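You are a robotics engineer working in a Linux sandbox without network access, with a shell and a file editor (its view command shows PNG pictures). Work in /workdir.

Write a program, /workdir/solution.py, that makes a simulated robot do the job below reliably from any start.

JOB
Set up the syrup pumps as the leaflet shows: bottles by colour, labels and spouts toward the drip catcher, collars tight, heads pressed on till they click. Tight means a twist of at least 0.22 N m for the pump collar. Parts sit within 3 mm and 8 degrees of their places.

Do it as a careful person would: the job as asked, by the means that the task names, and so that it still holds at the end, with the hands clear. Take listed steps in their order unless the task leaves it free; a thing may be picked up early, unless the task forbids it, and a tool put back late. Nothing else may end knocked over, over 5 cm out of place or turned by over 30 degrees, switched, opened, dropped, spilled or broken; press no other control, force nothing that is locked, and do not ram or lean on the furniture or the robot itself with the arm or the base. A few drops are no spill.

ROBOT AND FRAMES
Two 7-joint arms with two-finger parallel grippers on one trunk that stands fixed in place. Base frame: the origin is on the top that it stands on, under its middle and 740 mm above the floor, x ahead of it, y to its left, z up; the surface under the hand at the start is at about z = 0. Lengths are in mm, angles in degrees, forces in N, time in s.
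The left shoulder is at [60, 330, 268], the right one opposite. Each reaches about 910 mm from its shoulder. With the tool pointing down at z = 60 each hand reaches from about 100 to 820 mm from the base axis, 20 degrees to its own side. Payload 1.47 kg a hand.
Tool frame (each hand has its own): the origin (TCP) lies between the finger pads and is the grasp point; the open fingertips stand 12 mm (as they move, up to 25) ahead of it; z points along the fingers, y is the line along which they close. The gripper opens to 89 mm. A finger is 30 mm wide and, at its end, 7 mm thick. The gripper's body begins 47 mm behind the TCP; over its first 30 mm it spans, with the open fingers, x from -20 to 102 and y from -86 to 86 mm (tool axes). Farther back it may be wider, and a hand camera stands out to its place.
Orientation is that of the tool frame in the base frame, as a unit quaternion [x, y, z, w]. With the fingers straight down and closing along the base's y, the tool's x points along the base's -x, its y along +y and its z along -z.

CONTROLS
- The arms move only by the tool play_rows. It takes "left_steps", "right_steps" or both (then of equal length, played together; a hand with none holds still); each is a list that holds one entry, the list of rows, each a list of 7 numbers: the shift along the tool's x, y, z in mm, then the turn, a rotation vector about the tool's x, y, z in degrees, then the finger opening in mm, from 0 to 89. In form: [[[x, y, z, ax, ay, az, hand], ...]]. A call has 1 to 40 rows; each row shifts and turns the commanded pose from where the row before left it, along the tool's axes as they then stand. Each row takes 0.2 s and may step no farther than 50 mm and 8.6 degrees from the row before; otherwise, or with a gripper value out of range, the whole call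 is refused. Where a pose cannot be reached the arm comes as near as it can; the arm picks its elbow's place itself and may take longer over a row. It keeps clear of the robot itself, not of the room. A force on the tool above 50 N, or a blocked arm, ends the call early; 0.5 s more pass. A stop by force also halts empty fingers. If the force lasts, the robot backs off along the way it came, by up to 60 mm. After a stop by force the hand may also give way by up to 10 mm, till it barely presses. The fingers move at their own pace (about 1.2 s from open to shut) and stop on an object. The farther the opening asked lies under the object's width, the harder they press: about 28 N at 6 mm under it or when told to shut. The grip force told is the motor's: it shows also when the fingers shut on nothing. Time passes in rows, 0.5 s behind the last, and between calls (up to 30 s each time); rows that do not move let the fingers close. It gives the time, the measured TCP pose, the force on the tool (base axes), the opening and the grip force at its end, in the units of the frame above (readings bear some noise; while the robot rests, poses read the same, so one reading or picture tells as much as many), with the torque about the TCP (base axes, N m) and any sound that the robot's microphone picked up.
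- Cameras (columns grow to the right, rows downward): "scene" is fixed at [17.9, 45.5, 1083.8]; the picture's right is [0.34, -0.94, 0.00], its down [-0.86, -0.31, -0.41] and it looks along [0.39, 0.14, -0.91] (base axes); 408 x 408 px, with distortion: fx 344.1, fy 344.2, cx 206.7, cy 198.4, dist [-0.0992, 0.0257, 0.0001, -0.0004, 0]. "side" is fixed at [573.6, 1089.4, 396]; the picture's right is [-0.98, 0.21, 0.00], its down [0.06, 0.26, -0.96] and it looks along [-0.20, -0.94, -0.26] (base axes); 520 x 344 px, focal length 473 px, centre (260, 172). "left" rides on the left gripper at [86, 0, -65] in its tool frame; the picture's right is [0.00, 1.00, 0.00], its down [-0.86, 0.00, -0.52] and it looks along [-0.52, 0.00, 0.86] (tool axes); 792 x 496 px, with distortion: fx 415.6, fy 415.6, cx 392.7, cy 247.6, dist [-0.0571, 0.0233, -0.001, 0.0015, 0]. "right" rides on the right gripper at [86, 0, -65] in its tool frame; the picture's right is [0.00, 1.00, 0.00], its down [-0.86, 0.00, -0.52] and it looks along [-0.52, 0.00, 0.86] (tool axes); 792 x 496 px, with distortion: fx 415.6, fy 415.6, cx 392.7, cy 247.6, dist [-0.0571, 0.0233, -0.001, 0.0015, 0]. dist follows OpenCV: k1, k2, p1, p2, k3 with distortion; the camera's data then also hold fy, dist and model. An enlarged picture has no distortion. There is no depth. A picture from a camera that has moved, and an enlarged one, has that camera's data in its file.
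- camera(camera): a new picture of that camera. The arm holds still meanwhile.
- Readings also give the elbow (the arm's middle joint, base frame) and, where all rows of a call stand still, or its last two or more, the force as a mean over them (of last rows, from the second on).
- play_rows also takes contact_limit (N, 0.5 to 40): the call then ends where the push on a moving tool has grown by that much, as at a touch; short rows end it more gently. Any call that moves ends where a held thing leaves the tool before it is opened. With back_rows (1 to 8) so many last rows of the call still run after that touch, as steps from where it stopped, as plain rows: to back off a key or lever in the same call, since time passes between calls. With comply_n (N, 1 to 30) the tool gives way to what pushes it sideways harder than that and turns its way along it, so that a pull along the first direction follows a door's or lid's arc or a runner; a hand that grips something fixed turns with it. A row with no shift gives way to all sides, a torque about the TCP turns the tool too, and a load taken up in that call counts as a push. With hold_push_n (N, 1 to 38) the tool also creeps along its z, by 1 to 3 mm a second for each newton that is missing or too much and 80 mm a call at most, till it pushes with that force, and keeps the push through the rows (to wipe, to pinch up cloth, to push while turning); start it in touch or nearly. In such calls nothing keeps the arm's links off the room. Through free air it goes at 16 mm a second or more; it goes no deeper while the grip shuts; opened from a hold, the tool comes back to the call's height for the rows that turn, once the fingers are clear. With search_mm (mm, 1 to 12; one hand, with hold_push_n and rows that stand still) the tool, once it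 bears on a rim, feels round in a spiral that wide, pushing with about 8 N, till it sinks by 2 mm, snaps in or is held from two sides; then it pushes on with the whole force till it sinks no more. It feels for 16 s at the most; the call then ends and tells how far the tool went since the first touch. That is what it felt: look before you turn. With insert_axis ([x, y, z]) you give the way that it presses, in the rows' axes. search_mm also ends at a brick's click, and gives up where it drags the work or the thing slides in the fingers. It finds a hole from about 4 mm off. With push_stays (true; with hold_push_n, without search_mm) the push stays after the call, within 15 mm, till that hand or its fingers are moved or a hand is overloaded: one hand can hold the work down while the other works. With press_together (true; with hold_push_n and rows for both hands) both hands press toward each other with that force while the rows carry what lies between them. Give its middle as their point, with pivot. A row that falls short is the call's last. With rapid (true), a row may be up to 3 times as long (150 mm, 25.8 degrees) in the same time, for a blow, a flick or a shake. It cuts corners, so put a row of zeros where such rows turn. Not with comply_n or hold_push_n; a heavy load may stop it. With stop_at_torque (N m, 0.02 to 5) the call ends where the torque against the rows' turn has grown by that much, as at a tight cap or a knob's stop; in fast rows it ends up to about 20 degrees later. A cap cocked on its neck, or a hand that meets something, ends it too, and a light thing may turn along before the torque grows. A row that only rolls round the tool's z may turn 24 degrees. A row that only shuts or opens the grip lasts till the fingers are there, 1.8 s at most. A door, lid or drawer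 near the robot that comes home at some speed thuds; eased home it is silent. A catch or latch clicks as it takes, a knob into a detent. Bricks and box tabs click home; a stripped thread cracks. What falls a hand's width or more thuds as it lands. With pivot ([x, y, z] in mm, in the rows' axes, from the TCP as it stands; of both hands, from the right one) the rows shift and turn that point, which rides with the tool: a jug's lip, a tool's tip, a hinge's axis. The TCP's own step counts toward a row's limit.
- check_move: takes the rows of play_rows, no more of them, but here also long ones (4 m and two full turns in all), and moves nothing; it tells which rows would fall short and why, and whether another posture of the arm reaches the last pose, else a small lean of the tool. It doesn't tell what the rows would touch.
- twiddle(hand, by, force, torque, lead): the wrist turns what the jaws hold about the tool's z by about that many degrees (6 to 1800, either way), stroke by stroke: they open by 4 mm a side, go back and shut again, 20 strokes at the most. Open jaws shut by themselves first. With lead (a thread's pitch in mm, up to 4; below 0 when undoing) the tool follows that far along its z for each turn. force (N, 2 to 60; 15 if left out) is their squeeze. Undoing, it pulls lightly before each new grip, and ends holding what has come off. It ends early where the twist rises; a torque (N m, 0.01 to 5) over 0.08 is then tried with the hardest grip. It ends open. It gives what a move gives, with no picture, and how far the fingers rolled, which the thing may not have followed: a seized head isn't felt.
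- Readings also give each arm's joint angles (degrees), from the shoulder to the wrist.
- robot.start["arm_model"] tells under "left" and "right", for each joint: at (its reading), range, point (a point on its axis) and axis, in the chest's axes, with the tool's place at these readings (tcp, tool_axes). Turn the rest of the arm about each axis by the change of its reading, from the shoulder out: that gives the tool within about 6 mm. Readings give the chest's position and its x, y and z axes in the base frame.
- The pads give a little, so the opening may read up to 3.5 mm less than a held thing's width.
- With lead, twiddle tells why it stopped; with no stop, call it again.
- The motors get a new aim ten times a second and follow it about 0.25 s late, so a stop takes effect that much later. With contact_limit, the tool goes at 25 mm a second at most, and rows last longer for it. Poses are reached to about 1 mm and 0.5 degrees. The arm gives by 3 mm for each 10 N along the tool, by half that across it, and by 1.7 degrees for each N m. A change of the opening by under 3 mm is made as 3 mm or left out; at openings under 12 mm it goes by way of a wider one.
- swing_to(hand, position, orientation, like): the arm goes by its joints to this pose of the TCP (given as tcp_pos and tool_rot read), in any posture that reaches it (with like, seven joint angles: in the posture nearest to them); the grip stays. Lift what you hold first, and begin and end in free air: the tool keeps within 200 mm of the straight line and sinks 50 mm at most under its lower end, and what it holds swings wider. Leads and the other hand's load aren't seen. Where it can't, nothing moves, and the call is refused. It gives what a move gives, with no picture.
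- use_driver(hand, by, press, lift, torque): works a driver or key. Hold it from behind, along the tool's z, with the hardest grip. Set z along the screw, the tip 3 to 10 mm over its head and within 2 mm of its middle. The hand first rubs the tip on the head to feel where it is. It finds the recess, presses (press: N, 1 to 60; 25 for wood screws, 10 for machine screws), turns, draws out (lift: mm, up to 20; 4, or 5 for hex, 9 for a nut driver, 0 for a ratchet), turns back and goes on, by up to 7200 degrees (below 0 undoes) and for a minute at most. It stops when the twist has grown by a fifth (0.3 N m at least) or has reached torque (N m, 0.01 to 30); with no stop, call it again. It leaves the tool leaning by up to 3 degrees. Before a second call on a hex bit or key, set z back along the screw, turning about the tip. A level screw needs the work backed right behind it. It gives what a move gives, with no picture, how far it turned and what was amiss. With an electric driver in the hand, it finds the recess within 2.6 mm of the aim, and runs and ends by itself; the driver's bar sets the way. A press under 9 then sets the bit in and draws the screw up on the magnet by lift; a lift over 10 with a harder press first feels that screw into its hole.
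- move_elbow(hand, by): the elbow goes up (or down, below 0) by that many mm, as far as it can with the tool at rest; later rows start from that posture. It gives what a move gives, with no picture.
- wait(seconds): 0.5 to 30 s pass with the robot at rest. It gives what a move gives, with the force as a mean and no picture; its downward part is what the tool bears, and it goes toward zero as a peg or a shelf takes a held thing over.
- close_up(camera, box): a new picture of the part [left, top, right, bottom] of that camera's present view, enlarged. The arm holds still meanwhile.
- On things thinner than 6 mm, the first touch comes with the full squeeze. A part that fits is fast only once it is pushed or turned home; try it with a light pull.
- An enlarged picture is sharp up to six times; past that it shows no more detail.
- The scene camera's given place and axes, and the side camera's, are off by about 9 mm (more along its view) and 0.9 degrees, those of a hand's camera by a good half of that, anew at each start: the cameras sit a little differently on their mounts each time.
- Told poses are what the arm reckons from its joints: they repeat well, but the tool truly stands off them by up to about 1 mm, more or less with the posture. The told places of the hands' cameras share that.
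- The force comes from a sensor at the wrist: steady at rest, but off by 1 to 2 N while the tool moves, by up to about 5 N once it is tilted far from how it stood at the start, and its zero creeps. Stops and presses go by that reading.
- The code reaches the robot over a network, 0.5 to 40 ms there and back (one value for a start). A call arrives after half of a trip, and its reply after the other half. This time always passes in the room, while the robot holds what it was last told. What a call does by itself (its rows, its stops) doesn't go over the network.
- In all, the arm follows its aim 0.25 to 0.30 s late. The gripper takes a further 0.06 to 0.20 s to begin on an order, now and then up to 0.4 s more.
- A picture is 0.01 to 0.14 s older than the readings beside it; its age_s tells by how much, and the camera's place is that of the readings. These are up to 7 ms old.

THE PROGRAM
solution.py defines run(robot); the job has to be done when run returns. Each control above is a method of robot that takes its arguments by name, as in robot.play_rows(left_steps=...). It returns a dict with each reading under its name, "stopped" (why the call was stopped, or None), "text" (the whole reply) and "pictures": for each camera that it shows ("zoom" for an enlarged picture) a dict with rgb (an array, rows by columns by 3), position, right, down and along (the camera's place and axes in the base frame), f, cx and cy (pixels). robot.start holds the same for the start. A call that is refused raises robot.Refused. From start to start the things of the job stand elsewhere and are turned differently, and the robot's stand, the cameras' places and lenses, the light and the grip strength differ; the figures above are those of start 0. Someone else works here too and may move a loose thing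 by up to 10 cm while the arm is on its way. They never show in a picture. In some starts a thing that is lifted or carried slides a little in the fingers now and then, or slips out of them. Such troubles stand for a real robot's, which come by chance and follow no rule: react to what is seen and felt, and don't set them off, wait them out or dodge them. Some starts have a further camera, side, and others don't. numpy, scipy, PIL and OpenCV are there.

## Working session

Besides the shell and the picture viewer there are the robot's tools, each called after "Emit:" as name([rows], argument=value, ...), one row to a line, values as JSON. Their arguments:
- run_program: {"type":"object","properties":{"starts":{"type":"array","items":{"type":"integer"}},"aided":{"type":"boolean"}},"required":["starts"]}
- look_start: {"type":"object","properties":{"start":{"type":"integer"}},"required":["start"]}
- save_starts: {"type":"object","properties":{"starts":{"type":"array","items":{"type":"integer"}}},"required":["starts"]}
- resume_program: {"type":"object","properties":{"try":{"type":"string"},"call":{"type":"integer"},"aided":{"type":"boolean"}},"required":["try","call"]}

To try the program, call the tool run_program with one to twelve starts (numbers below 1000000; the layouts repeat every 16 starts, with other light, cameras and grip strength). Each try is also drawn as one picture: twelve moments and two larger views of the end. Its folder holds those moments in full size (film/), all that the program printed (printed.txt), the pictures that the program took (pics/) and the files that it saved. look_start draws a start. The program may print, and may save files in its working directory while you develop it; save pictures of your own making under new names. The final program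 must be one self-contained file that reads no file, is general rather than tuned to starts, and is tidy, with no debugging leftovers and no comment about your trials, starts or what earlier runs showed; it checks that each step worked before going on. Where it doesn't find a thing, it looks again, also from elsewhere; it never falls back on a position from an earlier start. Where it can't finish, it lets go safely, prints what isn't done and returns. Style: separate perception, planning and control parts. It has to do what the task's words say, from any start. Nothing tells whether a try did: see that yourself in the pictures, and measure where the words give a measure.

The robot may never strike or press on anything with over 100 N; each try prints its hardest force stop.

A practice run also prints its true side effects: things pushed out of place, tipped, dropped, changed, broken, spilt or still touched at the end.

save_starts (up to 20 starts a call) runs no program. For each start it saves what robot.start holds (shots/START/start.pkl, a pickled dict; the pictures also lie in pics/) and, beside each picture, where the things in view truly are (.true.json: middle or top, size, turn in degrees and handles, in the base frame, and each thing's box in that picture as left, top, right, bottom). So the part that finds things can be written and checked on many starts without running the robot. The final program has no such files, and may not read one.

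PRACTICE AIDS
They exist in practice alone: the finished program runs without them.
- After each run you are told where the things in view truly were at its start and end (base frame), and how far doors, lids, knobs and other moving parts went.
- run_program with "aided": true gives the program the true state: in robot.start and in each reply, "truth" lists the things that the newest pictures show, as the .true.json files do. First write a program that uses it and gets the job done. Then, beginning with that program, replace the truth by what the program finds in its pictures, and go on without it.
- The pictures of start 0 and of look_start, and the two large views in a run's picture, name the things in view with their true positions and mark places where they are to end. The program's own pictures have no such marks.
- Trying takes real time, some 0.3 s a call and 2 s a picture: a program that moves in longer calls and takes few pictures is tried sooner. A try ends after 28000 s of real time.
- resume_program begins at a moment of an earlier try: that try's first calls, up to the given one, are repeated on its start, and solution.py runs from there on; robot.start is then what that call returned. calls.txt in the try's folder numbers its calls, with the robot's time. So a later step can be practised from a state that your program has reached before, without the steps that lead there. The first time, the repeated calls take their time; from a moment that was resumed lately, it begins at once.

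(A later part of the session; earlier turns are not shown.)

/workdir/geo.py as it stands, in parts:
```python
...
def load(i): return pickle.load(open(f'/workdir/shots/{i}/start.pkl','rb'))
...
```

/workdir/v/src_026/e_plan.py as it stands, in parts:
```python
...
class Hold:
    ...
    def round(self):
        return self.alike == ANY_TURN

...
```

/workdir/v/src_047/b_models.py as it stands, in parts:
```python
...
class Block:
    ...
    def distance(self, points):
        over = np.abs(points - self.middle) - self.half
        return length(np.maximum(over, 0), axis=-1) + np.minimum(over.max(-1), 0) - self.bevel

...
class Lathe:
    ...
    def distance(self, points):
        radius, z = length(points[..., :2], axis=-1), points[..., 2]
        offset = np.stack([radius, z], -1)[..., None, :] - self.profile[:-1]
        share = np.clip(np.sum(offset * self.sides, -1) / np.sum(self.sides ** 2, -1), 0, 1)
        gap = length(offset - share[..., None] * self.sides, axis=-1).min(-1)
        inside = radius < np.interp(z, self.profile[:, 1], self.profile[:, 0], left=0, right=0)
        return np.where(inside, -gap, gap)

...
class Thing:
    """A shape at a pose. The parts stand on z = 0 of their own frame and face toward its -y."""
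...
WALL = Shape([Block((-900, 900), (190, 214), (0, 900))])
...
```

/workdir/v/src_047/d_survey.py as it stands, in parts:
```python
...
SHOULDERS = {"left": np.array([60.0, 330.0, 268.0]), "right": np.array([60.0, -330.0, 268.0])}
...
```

```bash
cd /workdir; grep -H " plan .* right " runs/0[234]*_start*/log.txt | sed -E 's|runs/||; s|/log.txt:||; s/ +/ /g' | cut -c1-190; sed -n '/#729 /,/#750 /p' runs/047_start40/log.txt | sed -E "s/\{'hardest.*//; s/F\[[^]]*\] T\[[^]]*\]//" | cut -c1-200; cd x; OMP_NUM_THREADS=1 python3 - <<'EOF'
from cp import *
import pickle
D=pickle.load(open('/workdir/v/postures2.pkl','rb'))
R=[x for x in D if x['side']=='right' and (x['run'],x['st'])!=(47,40)]
for x in sorted(R,key=lambda x:x['wd'])[:8]: print(x['run'],x['st'],x['n'],x['J'],round(x['wd']),'b',round(x['b']),'s',round(x['s']),'sw',round(x['sw']),'roll',round(x['roll']),x['tool'][:3,3].round())
W={x['st']%16:round(Thing('w',WALL,x['wall']).distance(SHOULDERS['right'][None])[0]) for x in D if x['wall'] is not None}; print(W)
EOF
```

```text
023_start26 v445 plan <head [ 31. -208. 0.] 178> right t60 l24 [-4. -6. 36.] 2 42.35
023_start26 v544 plan <head [ 32. -207. 0.] 178> right t60 l24 [-4. -6. 36.] 2 42.35
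023_start26 v643 plan <head [ 32. -207. 0.] 178> right t60 l24 [-4. -6. 36.] 2 42.36
030_start21 v543 plan <spring [ -56. -339. 10.] -59 tilt 90 ax 121> right t-180 l60 [-20. -0. 20.] pick s30 r152 rel s30 r152 [ 213. -175. 10.] None 81.01
047_start40 v629 plan <spring [352. 9. 10.] 134 tilt 90 ax 134> right t180 l60 [-20. -0. 27.] pick s30 r246 rel s60 r214 [325. 75. 0.] None 51.73
047_start40 v726 plan <spring [352. 8. 10.] -46 tilt 90 ax 134> right t180 l60 [-20. 0. 26.] pick s30 r247 rel s60 r172 [350. 0. 0.] None 53.24
 #729 1656s r 2r  at [313.8  46.8  78.6]  op 34.8/0.0 J[23, 28, 49, 118, -51, 70, -32] 
 #730 1659s r 14r {'contact_limit': 6} at [332.5  28.4  30.8]  op 34.8/0.1 J[23, 32, 44, 120, -57, 65, -30] 
 #731 1661s r 1r  at [332.9  27.7  31.1]  op 21.1/16.8 J[22, 33, 46, 121, -58, 66, -29] 
 #732 1663s r 4r  at [332.8  28.3  71.4]  op 21.1/17.0 J[20, 27, 49, 121, -53, 68, -34] 
 #734 1665s r 7r  at [333.8  18.5  71.5]  op 21.1/16.4 J[13, 15, 49, 135, -57, 46, -11] 
 #735 1667s r 7r  at [334.9   7.9  71.5]  op 21.1/17.0 J[10, 6, 42, 146, -83, 22, 36] 
 #736 1668s r 7r  at [334.9  -8.8  79. ]  op 21.1/16.4 J[8, 0, 44, 154, -161, 26, 153] 
 #737 1672s r 3r  at [334.6 -14.6  78.8]  op 21.1/16.9 J[135, -14, -90, 161, -169, 42, 159] 
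 #738 1675s r 12r {'contact_limit': 4} at [335.2 -14.6  33.4]  op 21.1/16.9 J[152, -34, -115, 160, -174, 54, 144] 
 #739 1676s r 3r {'contact_limit': 4} at [335.6 -13.9  28.1]  op 21.1/16.5 J[153, -35, -116, 160, -174, 55, 143] {'stopped': 'row 3 (right hand): touch', 'hardest press of base, trunk or arm so far': 
 #740 1677s r 1r  at [335.7 -14.9  28.3]  op 30.8/0.1 J[153, -35, -116, 160, -174, 55, 144] 
 #741 1679s r 6r  at [298.6 -51.7  57.8]  op 30.8/0.0 J[128, -26, -91, 171, -172, 51, 149] 
  == checkpoint 741
  v741 step ((put in (spring 1)))
 #743 1691s r 7r  at [295.2 -42.1 293.5]  op 30.8/0.1 J[66, -55, -22, 168, -61, 20, 48] 
 #744 1693s r 7r  at [265.9   8.7 399.7]  op 30.4/0.0 J[97, -24, -28, 110, -14, 84, 13] 
 #745 1694s r 2r  at [261.2  17.1 400. ]  op 30.4/0.1 J[99, -16, -32, 102, -8, 92, 8] 
 #747 1697s r 14r  at [ 165.7 -203.6  380.4]  op 19.6/0.0 J[107, -68, -19, 132, -19, 113, -48] 
 #749 1704s r 28r  at [ -34.5 -463.4  380.8]  op 19.6/0.0 J[-30, -82, -22, 129, -28, 129, -16] 
 #751 1707s r 15r  at [-220.9 -730.   421. ]  op 19.6/0.0 J[7, -63, -54, 72, -69, 129, -50] 
 #753 1715s l 36r  at [367.3 585.6 399.9]  op 20.4/0.1 J[31, -27, -52, 102, -21, 95, 20] 
 #755 1716s l 3r  at [367.1 586.  399.9]  op 20.4/0.0 J[31, -27, -52, 102, -21, 95, 20] 
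 #756 1718s l 0r {'swing': 1} at [366.7 586.9 399.6]  op 20.4/0.0 J[-41, -14, 1, 103, 0, 90, 0] 
  v757 plan <spring [350.   0.   0.] 45> left t90 l0 [-0. -0. 29.] 1 1.63
 #759 1724s l 26r  at [348.3  -1.3 105.2]  op 36.4/0.0 J[7, 6, 42, 133, -6, 42, 8] 
  v760 sight spring [[349.04  -0.36   0.  ] yaw 45.00 tilt 0.0 share 0.99 n 69] [-0.94  0.42  0.   -0.    0.   -0.  ]
 #761 1726s l 2r  at [347.1  -0.5  84.9]  op 36.4/0.0 J[4, 10, 45, 134, -11, 39, 12] 
 #762 1729s l 14r {'contact_limit': 6} at [347.5  -0.7  30.8]  op 36.4/0.1 J[9, 19, 38, 135, -22, 32, 20] 
 #763 1731s l 1r  at [347.5  -0.7  30.8]  op 21.1/16.7 J[10, 19, 38, 135, -23, 31, 21] 
 #764 1732s l 4r  at [347.5  -0.3  70.2]  op 21.1/16.5 J[6, 12, 43, 135, -14, 37, 15] 
  v765 in hand spring [[348.06  -1.45  39.71] yaw 45.01 tilt 0.1 share 0.94 n 69] [ 1.29  0.09  0.17  0.03 -0.03  0.  ] (((349.00 -2.00 52.00) 23.00 180 (40.00 64.00)))
 #767 1738s l 23r  at [382.3 357.3 228.3]  op 21.1/16.3 J[-21, -30, 15, 144, 8, 65, -8] 
  v768 in hand spring [[382.88 357.77 197.5 ] yaw 93.92 tilt 0.1 share 0.83 n 69] [-0.4  -0.03  0.05  0.01  0.01 -0.  ] (((384.00 358.00 210.00) 72.00 179 (198.00 222.00)))
  v768 slid spring [[382.   357.72 196.76] yaw 93.93 tilt 3.4 share 0.97 n 69] [-0.49 -0.04  0.69 -0.02 -3.48 -0.  ]
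  v768 sight station [[384.32 357.9   10.  ] yaw -55.14 tilt 0.0 share 0.72 n 225] [-0.66 -0.3  -0.    0.    0.    0.48]
  v768 sight body [[384.82 357.84  27.  ] yaw 49.52 tilt 0.0 share 0.43 n 60] [ 0.27 -0.42 -0.    0.    0.    0.  ]
 #769 1740s l 2r  at [381.8 357.2 226.5]  op 21.1/16.0 J[-21, -33, 14, 147, 9, 62, -8] 
 #770 1744s l 18r {'contact_limit': 3} at [382.3 357.4 176.2]  op 21.1/16.5 J[-20, -30, 15, 153, 9, 52, -8] {'stopped': 'row 18: touch', 'hardest press of base, trunk or arm so far': '303 N'}
  v770 lowered [-0.22 -0.66 -0.05  0.14 -0.2   0.04] [ 0.5 -0.2 -0.2]
 #771 1745s l 1r  at [381.1 357.2 176. ]  op 30.4/0.0 J[-20, -30, 15, 154, 9, 52, -8] 
 #772 1747s l 7r  at [380.8 358.1 236.8]  op 30.4/0.0 J[-20, -34, 14, 146, 8, 64, -8] 
  v773 sight spring [[385.   357.81 145.06] yaw 94.47 tilt 0.0 share 0.98 n 60] [-0.15 -0.67  0.46  0.   -0.   -0.  ]
  v773 placed spring (((386.00 358.00 157.00) 72.00 180 (145.00 169.00)))
  == checkpoint 773
  v773 step ((put in (spring 0)))
  v774 plan <spring [476.  59.   0.] -0> left t90 l0 [-0. -0. 29.] 0 2.36
 #776 1758s l 20r  at [473.9  57.7 105.1]  op 36.4/0.0 J[6, 16, 29, 121, -10, 46, -49] 
  v777 sight spring [[476.4   59.12   0.  ] yaw -0.02 tilt 0.0 share 0.97 n 69] [ 0.39  0.55  0.   -0.    0.   -0.  ]
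 #778 1759s l 2r  at [475.5  59.3  84.8]  op 36.4/0.0 J[6, 18, 28, 122, -12, 43, -48] 
 #779 1762s l 14r {'contact_limit': 6} at [475.3  58.6  30.2]  op 36.4/0.0 J[9, 25, 24, 122, -18, 36, -44] 
 #780 1764s l 1r  at [475.3  58.6  30.1]  op 21.1/16.3 J[9, 26, 24, 122, -18, 36, -44] 
 #781 1765s l 4r  at [475.8  58.9  70. ]  op 21.1/16.3 J[7, 20, 27, 122, -14, 41, -47] 
  v782 in hand spring [[475.48  59.72  40.07] yaw 0.05 tilt 0.0 share 0.97 n 69] [ 0.35 -0.    0.02  0.01  0.03  0.  ] (((476.00 59.00 52.00) 53.00 0 (40.00 64.00)))
 #784 1772s l 28r  at [337.5 428.2 226.9]  op 21.1/16.6 J[-25, -36, 5, 149, 3, 67, -64] 
  v785 in hand spring [[336.93 428.64 196.54] yaw 48.83 tilt 0.0 share 0.91 n 69] [ 0.63 -0.01  0.14  0.01 -0.    0.  ] (((337.00 428.00 209.00) 102.00 0 (197.00 221.00)))
  v785 sight station [[337.22 428.9   10.  ] yaw -54.63 tilt 0.0 share 0.70 n 238] [-0.85  0.35 -0.    0.   -0.    0.73]
  v785 sight body [[337.12 428.41  27.  ] yaw 49.83 tilt 0.0 share 0.44 n 54] [-0.43 -0.24 -0.    0.   -0.    0.  ]
 #786 1774s l 2r  at [337.2 429.2 223.3]  op 21.1/16.7 J[-25, -36, 5, 149, 3, 66, -63] 
 #787 1778s l 18r {'contact_limit': 3} at [337.9 429.4 175. ]  op 21.1/16.1 J[-25, -32, 5, 155, 3, 57, -63] {'stopped': 'row 18: touch', 'hardest press of base, trunk or arm so far': '303 N'}
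  v787 lowered [ 0.88 -0.69  0.14 -0.08 -0.09 -0.09] [ 0.8 -1.  -0.3]
 #788 1779s l 1r  at [337.  429.1 175. ]  op 30.4/0.2 J[-25, -32, 5, 155, 3, 57, -63] 
 #789 1781s l 6r  at [337.  429.3 234.9]  op 30.4/0.0 J[-24, -36, 4, 148, 2, 68, -63] 
  v790 sight spring [[337.48 428.8  145.26] yaw 49.72 tilt 0.0 share 1.00 n 61] [ 0.09 -0.26  0.66 -0.    0.   -0.  ]
  v790 placed spring (((338.00 429.00 157.00) 102.00 0 (145.00 169.00)))
  == checkpoint 790
  v790 step ((put in (spring 2)))
  v791 plan <spring [215. 130.   0.] -0> left t120 l12 [ 2. -3. 29.] 2 8.82
 #793 1787s l 16r  at [223.  114.1 102.5]  op 36.4/0.0 J[2, -28, 53, 155, 24, 58, -26] 
  v794 sight spring [[215.45 130.73   0.  ] yaw -0.01 tilt 0.0 share 0.97 n 69] [ 0.86  0.26  0.   -0.   -0.   -0.  ]
 #795 1788s l 2r  at [222.3 117.8  83.5]  op 36.4/0.0 J[1, -25, 55, 157, 24, 53, -26] 
 #796 1792s l 14r {'contact_limit': 6} at [216.4 127.9  29.7]  op 36.4/0.1 J[-6, -13, 63, 161, 18, 38, -20] 
 #797 1793s l 1r  at [216.4 128.   29.7]  op 21.1/18.9 J[-6, -13, 63, 161, 18, 38, -20] 
 #798 1794s l 4r  at [220.3 120.7  68.7]  op 21.1/18.6 J[1, -22, 56, 158, 23, 50, -24] 
  v799 in hand spring [[218.56 122.82  38.94] yaw -0.01 tilt 0.2 share 1.00 n 69] [ 0.75  0.06 -0.01 -0.01 -0.11  0.  ] (((219.00 123.00 51.00) 8.00 0 (39.00 63.00)))
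 #801 1799s l 18r  at [434.2 287.4 226.5]  op 21.1/18.5 J[-36, -11, 40, 124, 6, 76, -10] 
  v802 in hand spring [[431.25 288.05 196.71] yaw 48.83 tilt 0.3 share 0.91 n 69] [-0.1  -0.02  0.06 -0.01  0.06  0.  ] (((432.00 288.00 209.00) 56.00 0 (197.00 221.00)))
  v802 sight station [[432.22 287.56  10.  ] yaw -56.70 tilt 0.0 share 0.69 n 246] [-0.55  0.07 -0.    0.    0.   -0.33]
  v802 sight body [[432.55 287.25  27.  ] yaw 18.52 tilt 0.0 share 0.54 n 67] [ 0.22 -0.4  -0.    0.    0.    0.  ]
 #803 1801s l 2r  at [434.3 287.5 223.8]  op 21.1/18.6 J[-36, -11, 40, 125, 6, 75, -10] 
 #804 1805s l 18r {'contact_limit': 3} at [434.7 287.1 174.7]  op 21.1/19.0 J[-35, -6, 41, 130, 4, 67, -8] {'stopped': 'row 18: touch', 'hardest press of base, trunk or arm so far': '303 N'}
  v804 lowered [ 0.11 -0.42  0.2  -0.2  -0.01  0.08] [ 1.1 -0.8 -0.4]
 #805 1806s l 1r  at [434.8 287.1 174.7]  op 30.4/0.0 J[-35, -6, 41, 129, 3, 67, -7] 
 #806 1808s l 7r  at [434.4 287.4 235.2]  op 30.4/0.2 J[-35, -10, 39, 123, 5, 78, -10] 
  v807 sight spring [[432.21 287.35 145.11] yaw 48.67 tilt 0.0 share 0.98 n 61] [-0.16 -0.13  0.51 -0.   -0.    0.  ]
  v807 placed spring (((433.00 287.00 157.00) 56.00 0 (145.00 169.00)))
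  == checkpoint 807
  v807 step ((put in (head 1)))
  v808 plan <head [216.  -6.   0.] -109> left t-120 l0 [ 0.  0. 29.] 1 2.01
 #810 1814s l 16r  at [216.6  -5.6 104. ]  op 47.5/0.0 J[-6, -20, 72, 146, 28, 45, -5] 
  v811 sight head [[216.5  -4.9   0. ] yaw -108.28 tilt 0.0 share 0.89 n 145] [-0.85 -0.24  0.   -0.   -0.    0.34]
 #812 1817s l 2r  at [216.3  -3.7  84.1]  op 47.5/0.1 J[-11, -18, 78, 147, 28, 40, -4] 
 #813 1820s l 14r {'contact_limit': 6} at [215.9  -3.9  29.9]  op 47.5/0.1 J[-42, -16, 112, 148, 32, 29, -6] 
 #814 1822s l 1r  at [215.9  -3.9  29.9]  op 31.2/27.6 J[-42, -16, 112, 148, 32, 29, -6] 
 #815 1823s l 4r  at [216.1  -4.   69.5]  op 31.2/27.9 J[-16, -12, 83, 148, 22, 35, 1] 
  v816 in hand head [[216.38  -4.49  40.03] yaw -108.33 tilt 0.2 share 0.82 n 125] [ 0.46  0.11 -0.3  -0.02 -0.    0.05] (((199.00 1.00 54.00) -108.00 0 (40.00 68.00)))
  v816 no slide head [[216.5   -4.64  40.18] yaw -108.37 tilt 0.2 share 0.82 n 125] [ 0.64  0.11 -0.45 -0.03  0.06  0.08]
  v816 no slide head [[216.55  -4.7   40.23] yaw -108.36 tilt 0.2 share 0.82 n 125] [ 0.71  0.11 -0.51 -0.03  0.09  0.07]
 #818 1829s l 22r  at [383.3 358.2 231.8]  op 31.2/27.6 J[-40, -34, 30, 143, 17, 68, -16] 
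  v819 in hand head [[384.12 358.91 202.35] yaw -56.10 tilt 0.2 share 0.81 n 125] [ 0.1  -0.03 -0.03  0.02 -0.07 -0.04] (((369.00 347.00 216.00) -56.00 0 (202.00 230.00)))
  v819 no slide head [[384.12 358.92 202.36] yaw -56.06 tilt 0.2 share 0.81 n 125] [ 0.11 -0.03 -0.04  0.03 -0.1  -0.07]
  v819 no slide head [[384.13 358.92 202.36] yaw -56.06 tilt 0.2 share 0.81 n 125] [ 0.12 -0.03 -0.04  0.03 -0.1  -0.07]
  v819 sight station [[384.95 357.95  10.  ] yaw -54.22 tilt 0.0 share 0.73 n 225] [-0.34  0.25  0.   -0.   -0.    1.4 ]
  v819 sight body [[385.02 358.36  27.  ] yaw 50.44 tilt 0.0 share 0.52 n 29] [ 0.36  0.21 -0.   -0.    0.    0.  ]
 #820 1832s l 3r  at [383.2 358.3 223.4]  op 31.2/27.6 J[-40, -33, 30, 144, 18, 66, -15] 
 #821 1834s l 7r {'contact_limit': 3} at [383.5 357.9 212.2]  op 31.2/27.3 J[-39, -33, 31, 145, 18, 64, -15] {'stopped': 'row 6: touch', 'hardest press of base, trunk or arm so far': '303 N'}
  v821 lowered [ 0.11  0.28  6.63 -0.05 -0.14 -0.14] [ 0.6 -1.  -1.2]
 #822 1836s l 10r {'hold_push_n': 13, 'insert_axis': [-0.0020915565900029194, 0.0019035964375552382, 0.9999960008478204]} at [385.2 358.  204.7]  op 31.2/27.9 J[-39, -32, 31, 146, 18, 62, -15] 
  v822 pressed [ 1.1   1.95 -0.86  0.4  -0.29 -0.25] [-1.8 -0.9 12.8]
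 #823 1838s l 1r  at [385.1 357.9 204.7]  op 42.0/0.0 J[-39, -32, 31, 146, 18, 62, -15] 
 #824 1840s l 6r  at [383.8 358.  257.6]  op 42.0/0.0 J[-39, -34, 28, 139, 16, 72, -14] 
  v825 sight head [[384.61 357.71 174.9 ] yaw -54.29 tilt 0.0 share 0.90 n 148] [-0.   -0.42 -1.1   0.   -0.    0.31]
  v825 placed head (((370.00 346.00 189.00) -55.00 1 (174.00 203.00)))
  == checkpoint 825
  v825 step ((fasten (head 1)))
 #827 1842s l 3r  at [384.2 356.9 267. ]  op 49.9/0.1 J[-37, -34, 27, 138, 15, 74, -19] 
  v828 sight head [[384.38 357.81 174.88] yaw -54.30 tilt 0.0 share 0.88 n 147] [-0.55 -0.29  1.88  0.   -0.   -0.  ]
  v828 fastened (((370.00 346.00 189.00) -55.00 1 (174.00 203.00)))
 #829 1846s l 1r  at [384.2 356.9 267. ]  op 0.0/22.7 J[-37, -34, 27, 138, 15, 74, -19] 
 #830 1850s l 17r {'contact_limit': 4} at [384.5 357.3 227.2]  op 0.0/22.3 J[-38, -32, 29, 143, 16, 67, -19] {'stopped': 'row 16: touch', 'hardest press of base, trunk or arm so far': '303 N'}
 #831 1850s l 2r  at [384.6 357.3 227.2]  op 0.0/22.8 J[-38, -32, 29, 143, 16, 67, -19] 
 #832 1852s l 2r  at [385.8 357.3 227.4]  op 0.0/21.9 J[-38, -32, 29, 143, 16, 67, -19] 
 #833 1852s l 2r  at [385.5 357.3 227.3]  op 0.0/22.0 J[-38, -32, 29, 143, 16, 67, -19] 
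 #834 1853s l 2r  at [385.9 357.7 226.4]  op 0.0/21.6 J[-38, -32, 29, 143, 16, 66, -19] 
 #835 1854s l 2r  at [385.  357.4 222.2]  op 0.0/22.0 J[-38, -32, 29, 144, 16, 66, -19] {'heard': 'snap', 'hardest press of base, trunk or arm so far': '303 N'}
 #836 1856s l 7r  at [384.7 358.1 234.3]  op 0.0/22.6 J[-37, -33, 28, 142, 16, 68, -19] 
 #837 1858s l 6r  at [384.1 358.2 272.1]  op 59.5/0.1 J[-37, -34, 26, 137, 15, 74, -20] 
  v838 sight head [[385.3  357.75 170.02] yaw -54.63 tilt 0.0 share 0.84 n 145] [ 0.03  0.42 -2.98 -0.    0.   -0.34]
  v838 fastened (((370.00 346.00 184.00) -55.00 0 (170.00 198.00)))
  == checkpoint 838
  v838 step ((put in (head 0)))
  v839 plan <head [435. 108.   0.] 117> left t60 l0 [-0. -0. 29.] 0 4.51
 #841 1866s l 15r  at [433.8 107.7 103.9]  op 47.5/0.1 J[-34, 10, 65, 134, -14, 43, 39] 
  v842 sight head [[433.95 108.77   0.  ] yaw 117.14 tilt 0.0 share 0.92 n 136] [ 0.97  0.64  0.    0.   -0.   -0.33]
 #843 1868s l 2r  at [433.4 108.8  84.1]  op 47.5/0.1 J[-31, 14, 61, 135, -20, 40, 42] 
 #844 1872s l 14r {'contact_limit': 6} at [434.1 108.9  30. ]  op 47.5/0.0 J[-21, 23, 50, 135, -32, 34, 51] 
 #845 1874s l 1r  at [433.9 109.2  29.9]  op 31.2/27.4 J[-21, 23, 50, 135, -32, 34, 51] 
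 #846 1875s l 4r  at [433.9 109.4  69.8]  op 31.2/27.3 J[-28, 16, 58, 135, -22, 38, 44] 
  v847 in hand head [[434.03 109.65  40.23] yaw 117.30 tilt 0.2 share 0.85 n 143] [ 1.19 -0.1  -0.19  0.01 -0.17 -0.1 ] (((454.00 118.00 54.00) 117.00 0 (40.00 68.00)))
  v847 no slide head [[434.05 109.64  40.31] yaw 117.38 tilt 0.3 share 0.85 n 143] [ 1.24 -0.09 -0.27  0.   -0.32 -0.18]
  v847 no slide head [[434.31 109.65  40.51] yaw 117.35 tilt 0.3 share 0.85 n 142] [ 1.5  -0.12 -0.47 -0.01 -0.29 -0.15]
 #849 1884s l 31r  at [338.8 428.8 231.8]  op 31.2/27.4 J[-74, -51, 43, 146, 32, 78, 133] 
  v850 in hand head [[337.16 428.64 202.03] yaw -56.15 tilt 0.8 share 0.80 n 142] [-0.24 -0.03  0.12  0.05  0.77 -0.32] (((320.00 417.00 216.00) -55.00 1 (202.00 230.00)))
  v850 no slide head [[337.2  428.69 201.93] yaw -56.18 tilt 1.1 share 0.76 n 143] [-0.36  0.01  0.23  0.03  1.1  -0.29]
  v850 no slide head [[337.24 428.7  201.89] yaw -56.29 tilt 1.3 share 0.76 n 143] [-0.43  0.01  0.28  0.    1.25 -0.18]
  v850 sight station [[337.6  428.36  10.  ] yaw -55.13 tilt 0.0 share 0.79 n 222] [-0.19  0.35 -0.    0.    0.    0.22]
  v850 sight body [[337.86 427.37  27.  ] yaw 49.33 tilt 0.0 share 0.60 n 25] [-0.58 -0.85  0.    0.   -0.    0.  ]
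 #851 1886s l 3r  at [338.8 429.1 223.6]  op 31.2/27.5 J[-73, -51, 43, 147, 33, 77, 133] 
 #852 1888s l 7r {'contact_limit': 3} at [339.  428.2 213.9]  op 31.2/28.0 J[-73, -50, 44, 148, 34, 75, 133] {'stopped': 'row 6: touch', 'hardest press of base, trunk or arm so far': '303 N'}
  v852 lowered [ 0.43  0.32  8.08 -0.07  0.09  0.1 ] [ 0.7 -1.3 -0.4]
 #853 1890s l 10r {'hold_push_n': 13, 'insert_axis': [0.00627870274835852, -0.00778783308698215, 0.9999499625219288]} at [340.6 429.1 205.6]  op 31.2/27.2 J[-73, -50, 45, 149, 34, 73, 133] 
  v853 pressed [ 0.57  2.23 -0.22  0.08  0.13 -0.01] [-1.1 -1.8 13.5]
 #854 1892s l 1r  at [340.3 429.  205.5]  op 42.0/0.0 J[-73, -50, 45, 149, 34, 73, 133] 
 #855 1894s l 7r  at [338.4 428.3 258.5]  op 42.0/0.0 J[-73, -51, 40, 142, 30, 82, 134] 
  v856 sight head [[337.87 428.29 175.83] yaw -55.27 tilt 0.0 share 0.86 n 140] [ 0.22  0.19 -0.17  0.   -0.    0.51]
  v856 placed head (((321.00 417.00 189.00) -55.00 1 (175.00 204.00)))
  == checkpoint 856
  v856 step ((fasten (head 0)))
 #858 1901s l 24r  at [336.8 427.5 267.8]  op 49.9/0.1 J[-31, -37, 9, 143, 6, 74, -10] 
  v859 sight head [[336.07 428.25 175.7 ] yaw -54.25 tilt 0.0 share 0.91 n 146] [-0.97 -0.97  2.7   0.   -0.    1.02]
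  v859 fastened (((321.00 417.00 189.00) -55.00 1 (175.00 204.00)))
 #860 1904s l 1r  at [336.7 427.5 267.7]  op 0.0/22.5 J[-31, -37, 9, 143, 6, 74, -10] 
 #861 1908s l 17r {'contact_limit': 4} at [336.9 427.7 228.2]  op 0.0/23.2 J[-30, -36, 9, 148, 6, 67, -10] {'stopped': 'row 16: touch', 'hardest press of base, trunk or arm so far': '303 N'}
 #862 1909s l 2r  at [337.2 427.9 228.1]  op 0.0/22.3 J[-30, -36, 9, 148, 6, 67, -10] 
 #863 1910s l 2r  at [338.8 428.4 228.5]  op 0.0/22.4 J[-30, -36, 9, 148, 6, 67, -10] 
 #864 1911s l 2r  at [338.4 428.4 228.3]  op 0.0/22.5 J[-30, -36, 9, 149, 6, 67, -10] 
 #865 1912s l 2r  at [337.7 428.  227.4]  op 0.0/22.3 J[-30, -36, 9, 149, 6, 67, -10] 
 #866 1913s l 2r  at [338.4 428.7 227. ]  op 0.0/22.2 J[-30, -36, 9, 149, 6, 67, -10] 
 #867 1914s l 2r  at [337.9 428.3 226.6]  op 0.0/22.1 J[-30, -36, 9, 149, 6, 66, -10] 
 #868 1915s l 2r  at [337.3 427.9 221.8]  op 0.0/22.0 J[-30, -36, 9, 150, 6, 66, -10] {'heard': 'snap', 'hardest press of base, trunk or arm so far': '303 N'}
 #869 1917s l 7r  at [337.  427.6 234.5]  op 0.0/22.9 J[-30, -36, 9, 148, 6, 68, -10] 
 #870 1918s l 6r  at [336.4 427.6 272.3]  op 60.4/0.1 J[-30, -37, 8, 142, 5, 75, -10] 
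  v871 sight head [[336.5  428.63 169.99] yaw -54.44 tilt 0.0 share 0.90 n 143] [-1.04 -0.37 -3.01  0.   -0.   -0.19]
  v871 fastened (((322.00 417.00 184.00) -55.00 1 (169.00 198.00)))
  == checkpoint 871
  v871 step ((put in (head 2)))
  v872 plan <head [ 173. -120.    0.] 10> left t90 l0 [-0. -0. 29.] 2 4.25
 #874 1928s l 34r  at [ 172.6 -119.8  102.5]  op 48.4/0.1 J[20, 17, 57, 128, -20, 45, 10] 
  v875 sight head [[ 173.24 -118.59    0.  ] yaw 9.69 tilt 0.0 share 0.93 n 136] [0.66 1.05 0.   0.   0.   0.19]
 #876 1930s l 2r  at [ 172.8 -118.5   83.3]  op 48.4/0.1 J[23, 19, 54, 128, -23, 43, 13] 
 #877 1934s l 14r {'contact_limit': 6} at [ 173.1 -118.8   28.7]  op 48.4/0.0 J[30, 27, 46, 128, -33, 37, 19] 
 #878 1936s l 1r  at [ 173.1 -118.8   28.8]  op 31.6/28.1 J[30, 27, 46, 128, -33, 37, 19] 
 #879 1937s l 4r  at [ 173.1 -118.6   68.9]  op 31.6/27.2 J[25, 21, 52, 128, -26, 41, 14] 
  v880 in hand head [[ 172.72 -118.08   40.3 ] yaw 9.97 tilt 0.3 share 0.93 n 148] [ 0.25  0.01  0.01 -0.04 -0.24 -0.2 ] (((370.00 346.00 184.00) -55.00 0 (170.00 198.00)))
 #882 1943s l 26r  at [433.3 287.  230.5]  op 31.6/27.5 J[-40, -24, 41, 134, 17, 66, -154] 
  v883 in hand head [[433.12 287.26 201.79] yaw -55.88 tilt 0.4 share 0.93 n 148] [-0.07  0.    0.06  0.02  0.13 -0.01] (((370.00 346.00 184.00) -55.00 0 (170.00 198.00)))
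  v883 sight station [[432.86 287.04  10.  ] yaw -56.22 tilt 0.0 share 0.81 n 172] [ 0.23  0.32  0.   -0.    0.    0.16]
  v883 sight body [[432.86 287.04  27.  ] yaw 19.00 tilt 0.0 share 0.00 n 0] [ 0. -0. -0.  0.  0.  0.]
 #884 1945s l 3r  at [433.3 287.3 222.9]  op 31.6/27.5 J[-40, -24, 42, 135, 17, 65, -154] 
 #885 1946s l 7r {'contact_limit': 3} at [433.  287.2 216.5]  op 31.6/27.4 J[-39, -24, 42, 136, 17, 63, -154] {'stopped': 'row 4: touch', 'hardest press of base, trunk or arm so far': '303 N'}
  v885 lowered [-0.15  0.3  11.63  0.24  0.18 -0.08] [ 0.7 -0.9 -1.1]
 #886 1951s l 12r {'hold_push_n': 8, 'insert_axis': [0.004989315748127509, -0.0026625675386642, 0.9999840086033719], 'search_mm': 3} at [433.9 287.1 205.2]  op 31.6/27.7 J[-39, -22, 42, 137, 17, 61, -
  v886 searched [ 0.42  0.93  0.33  0.13  0.22 -0.08] [-0.1 -1.  -0.2] time_s: 1950.8
left_tcp_pos: [433.9, 287.1, 205.2]
left_tool_rot: [-0.291, 0.957, 0.002, 0.001]
left_ft_force: [-0.1, -1.0, -0.2]
left_mean force: [-0.4, -0.6, 5.36]
left_ft_torque: [0.14, 0.06, 0.03]
left_opening: 31.6
left_gripper_force: 27.7
left_joint angles: [-38.8, -22.5, 42.0, 137.3, 16.7, 60
 #887 1952s l 2r {'contact_limit': 3} at [434.  287.1 205.1]  op 31.6/27.4 J[-39, -22, 42, 137, 17, 61, -154] {'stopped': 'row 2: touch', 'hardest press of base, trunk or arm so far': '303 N'}
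  v887 lowered [ 0.47  1.01  0.23  0.13  0.22 -0.08] [ 0.  -0.8 -0.1]
 #888 1954s l 10r {'hold_push_n': 13, 'insert_axis': [0.0030763541505294664, -0.0032442643185895542, 0.9999900053471393]} at [436.1 287.1 204.3]  op 31.6/27.2 J[-38, -22, 42, 137, 16, 60, -153] 
  v888 pressed [ 1.72  2.97 -0.57  0.57  0.08 -0.08] [-1.4 -0.3 12.4]
 #889 1956s l 1r  at [435.9 287.2 204.2]  op 42.0/0.0 J[-38, -22, 42, 137, 16, 60, -153] 
 #890 1958s l 6r  at [433.9 287.1 257. ]  op 42.0/0.0 J[-37, -25, 38, 131, 16, 70, -154] 
  v891 sight head [[434.54 287.19 175.04] yaw -55.89 tilt 0.0 share 0.91 n 141] [ 0.82  1.47 -0.96  0.   -0.   -0.04]
  v891 placed head (((370.00 346.00 184.00) -55.00 0 (170.00 198.00)))
  == checkpoint 891
  v891 step ((fasten (head 2)))
 #893 1964s l 21r  at [431.8 287.4 267.7]  op 49.9/0.0 J[-69, -45, 57, 127, 37, 83, -27] 
  v894 sight head [[432.59 287.17 175.44] yaw -55.47 tilt 0.0 share 0.89 n 148] [-0.02  0.17  2.44  0.    0.    0.42]
  v894 fastened (((370.00 346.00 184.00) -55.00 0 (170.00 198.00)))
 #895 1967s l 1r  at [431.8 287.4 267.6]  op 0.0/23.4 J[-69, -45, 57, 127, 37, 83, -27] 
 #896 1971s l 17r {'contact_limit': 4} at [431.8 286.8 227.9]  op 0.0/22.6 J[-69, -45, 61, 132, 39, 77, -28] {'stopped': 'row 16: touch', 'hardest press of base, trunk or arm so far': '303 N'}
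 #897 1972s l 2r  at [432.1 286.8 227.8]  op 0.0/22.2 J[-69, -45, 61, 132, 39, 77, -28] 
 #898 1973s l 2r  at [432.8 287.6 227.6]  op 0.0/22.5 J[-69, -45, 61, 132, 39, 77, -28] 
 #899 1974s l 2r  at [433.  287.7 227.6]  op 0.0/21.6 J[-69, -45, 61, 132, 39, 77, -28] 
 #900 1975s l 2r  at [433.  287.1 227. ]  op 0.0/21.9 J[-69, -45, 61, 133, 39, 77, -27] 
 #901 1976s l 2r  at [433.  287.2 226.4]  op 0.0/22.0 J[-69, -45, 61, 133, 39, 77, -28] 
 #902 1977s l 2r  at [432.8 287.1 226.2]  op 0.0/22.2 J[-68, -45, 61, 133, 40, 76, -28] 
 #903 1978s l 2r  at [432.2 286.8 221.8]  op 0.0/22.1 J[-68, -45, 61, 134, 40, 76, -28] {'heard': 'snap', 'hardest press of base, trunk or arm so far': '303 N'}
 #904 1980s l 7r  at [431.9 287.6 234.8]  op 0.0/22.7 J[-68, -44, 60, 132, 38, 78, -27] 
 #905 1982s l 6r  at [431.9 287.7 272.3]  op 59.5/0.0 J[-68, -44, 56, 127, 36, 83, -26] 
  v906 sight head [[433.37 286.9  170.12] yaw -55.78 tilt 0.0 share 0.83 n 145] [ 0.64  0.66 -2.88  0.   -0.   -0.31]
  v906 fastened (((370.00 346.00 184.00) -55.00 0 (170.00 198.00)))
 #908 1988s l 16r  at [366.3 587.2 398.4]  op 59.5/0.1 J[-108, -26, 51, 102, 20, 94, -18] 
  v908 END () 0
30 21 546 (104, -39, 49, 168, 37, 77, -3) 137 b 65 s 12 sw 30 roll 155 [ -80. -296.   78.]
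30 21 545 (102, -40, 47, 166, 35, 80, -3) 137 b 69 s 11 sw 30 roll 155 [ -83. -287.   93.]
30 21 550 (122, -26, 36, 175, 36, 60, 4) 172 b 53 s 14 sw 15 roll 152 [ -69. -320.   36.]
30 21 556 (122, -26, 36, 175, 35, 60, 4) 172 b 53 s 13 sw 15 roll 153 [ -66. -318.   36.]
30 21 562 (122, -26, 36, 175, 35, 60, 4) 172 b 53 s 13 sw 15 roll 153 [ -66. -318.   36.]
30 21 568 (122, -26, 36, 175, 35, 60, 4) 172 b 53 s 13 sw 15 roll 153 [ -66. -318.   36.]
30 21 547 (122, -24, 37, 175, 36, 58, 4) 182 b 51 s 14 sw 14 roll 152 [ -68. -321.   30.]
30 21 548 (122, -24, 37, 175, 36, 58, 4) 182 b 51 s 14 sw 14 roll 152 [ -68. -321.   30.]
{3: 284, 4: 295, 5: 254, 6: 316, 7: 325, 8: 254, 9: 267, 11: 305, 12: 272, 13: 303, 14: 281, 15: 278, 0: 345, 1: 256, 10: 305, 2: 308}
```

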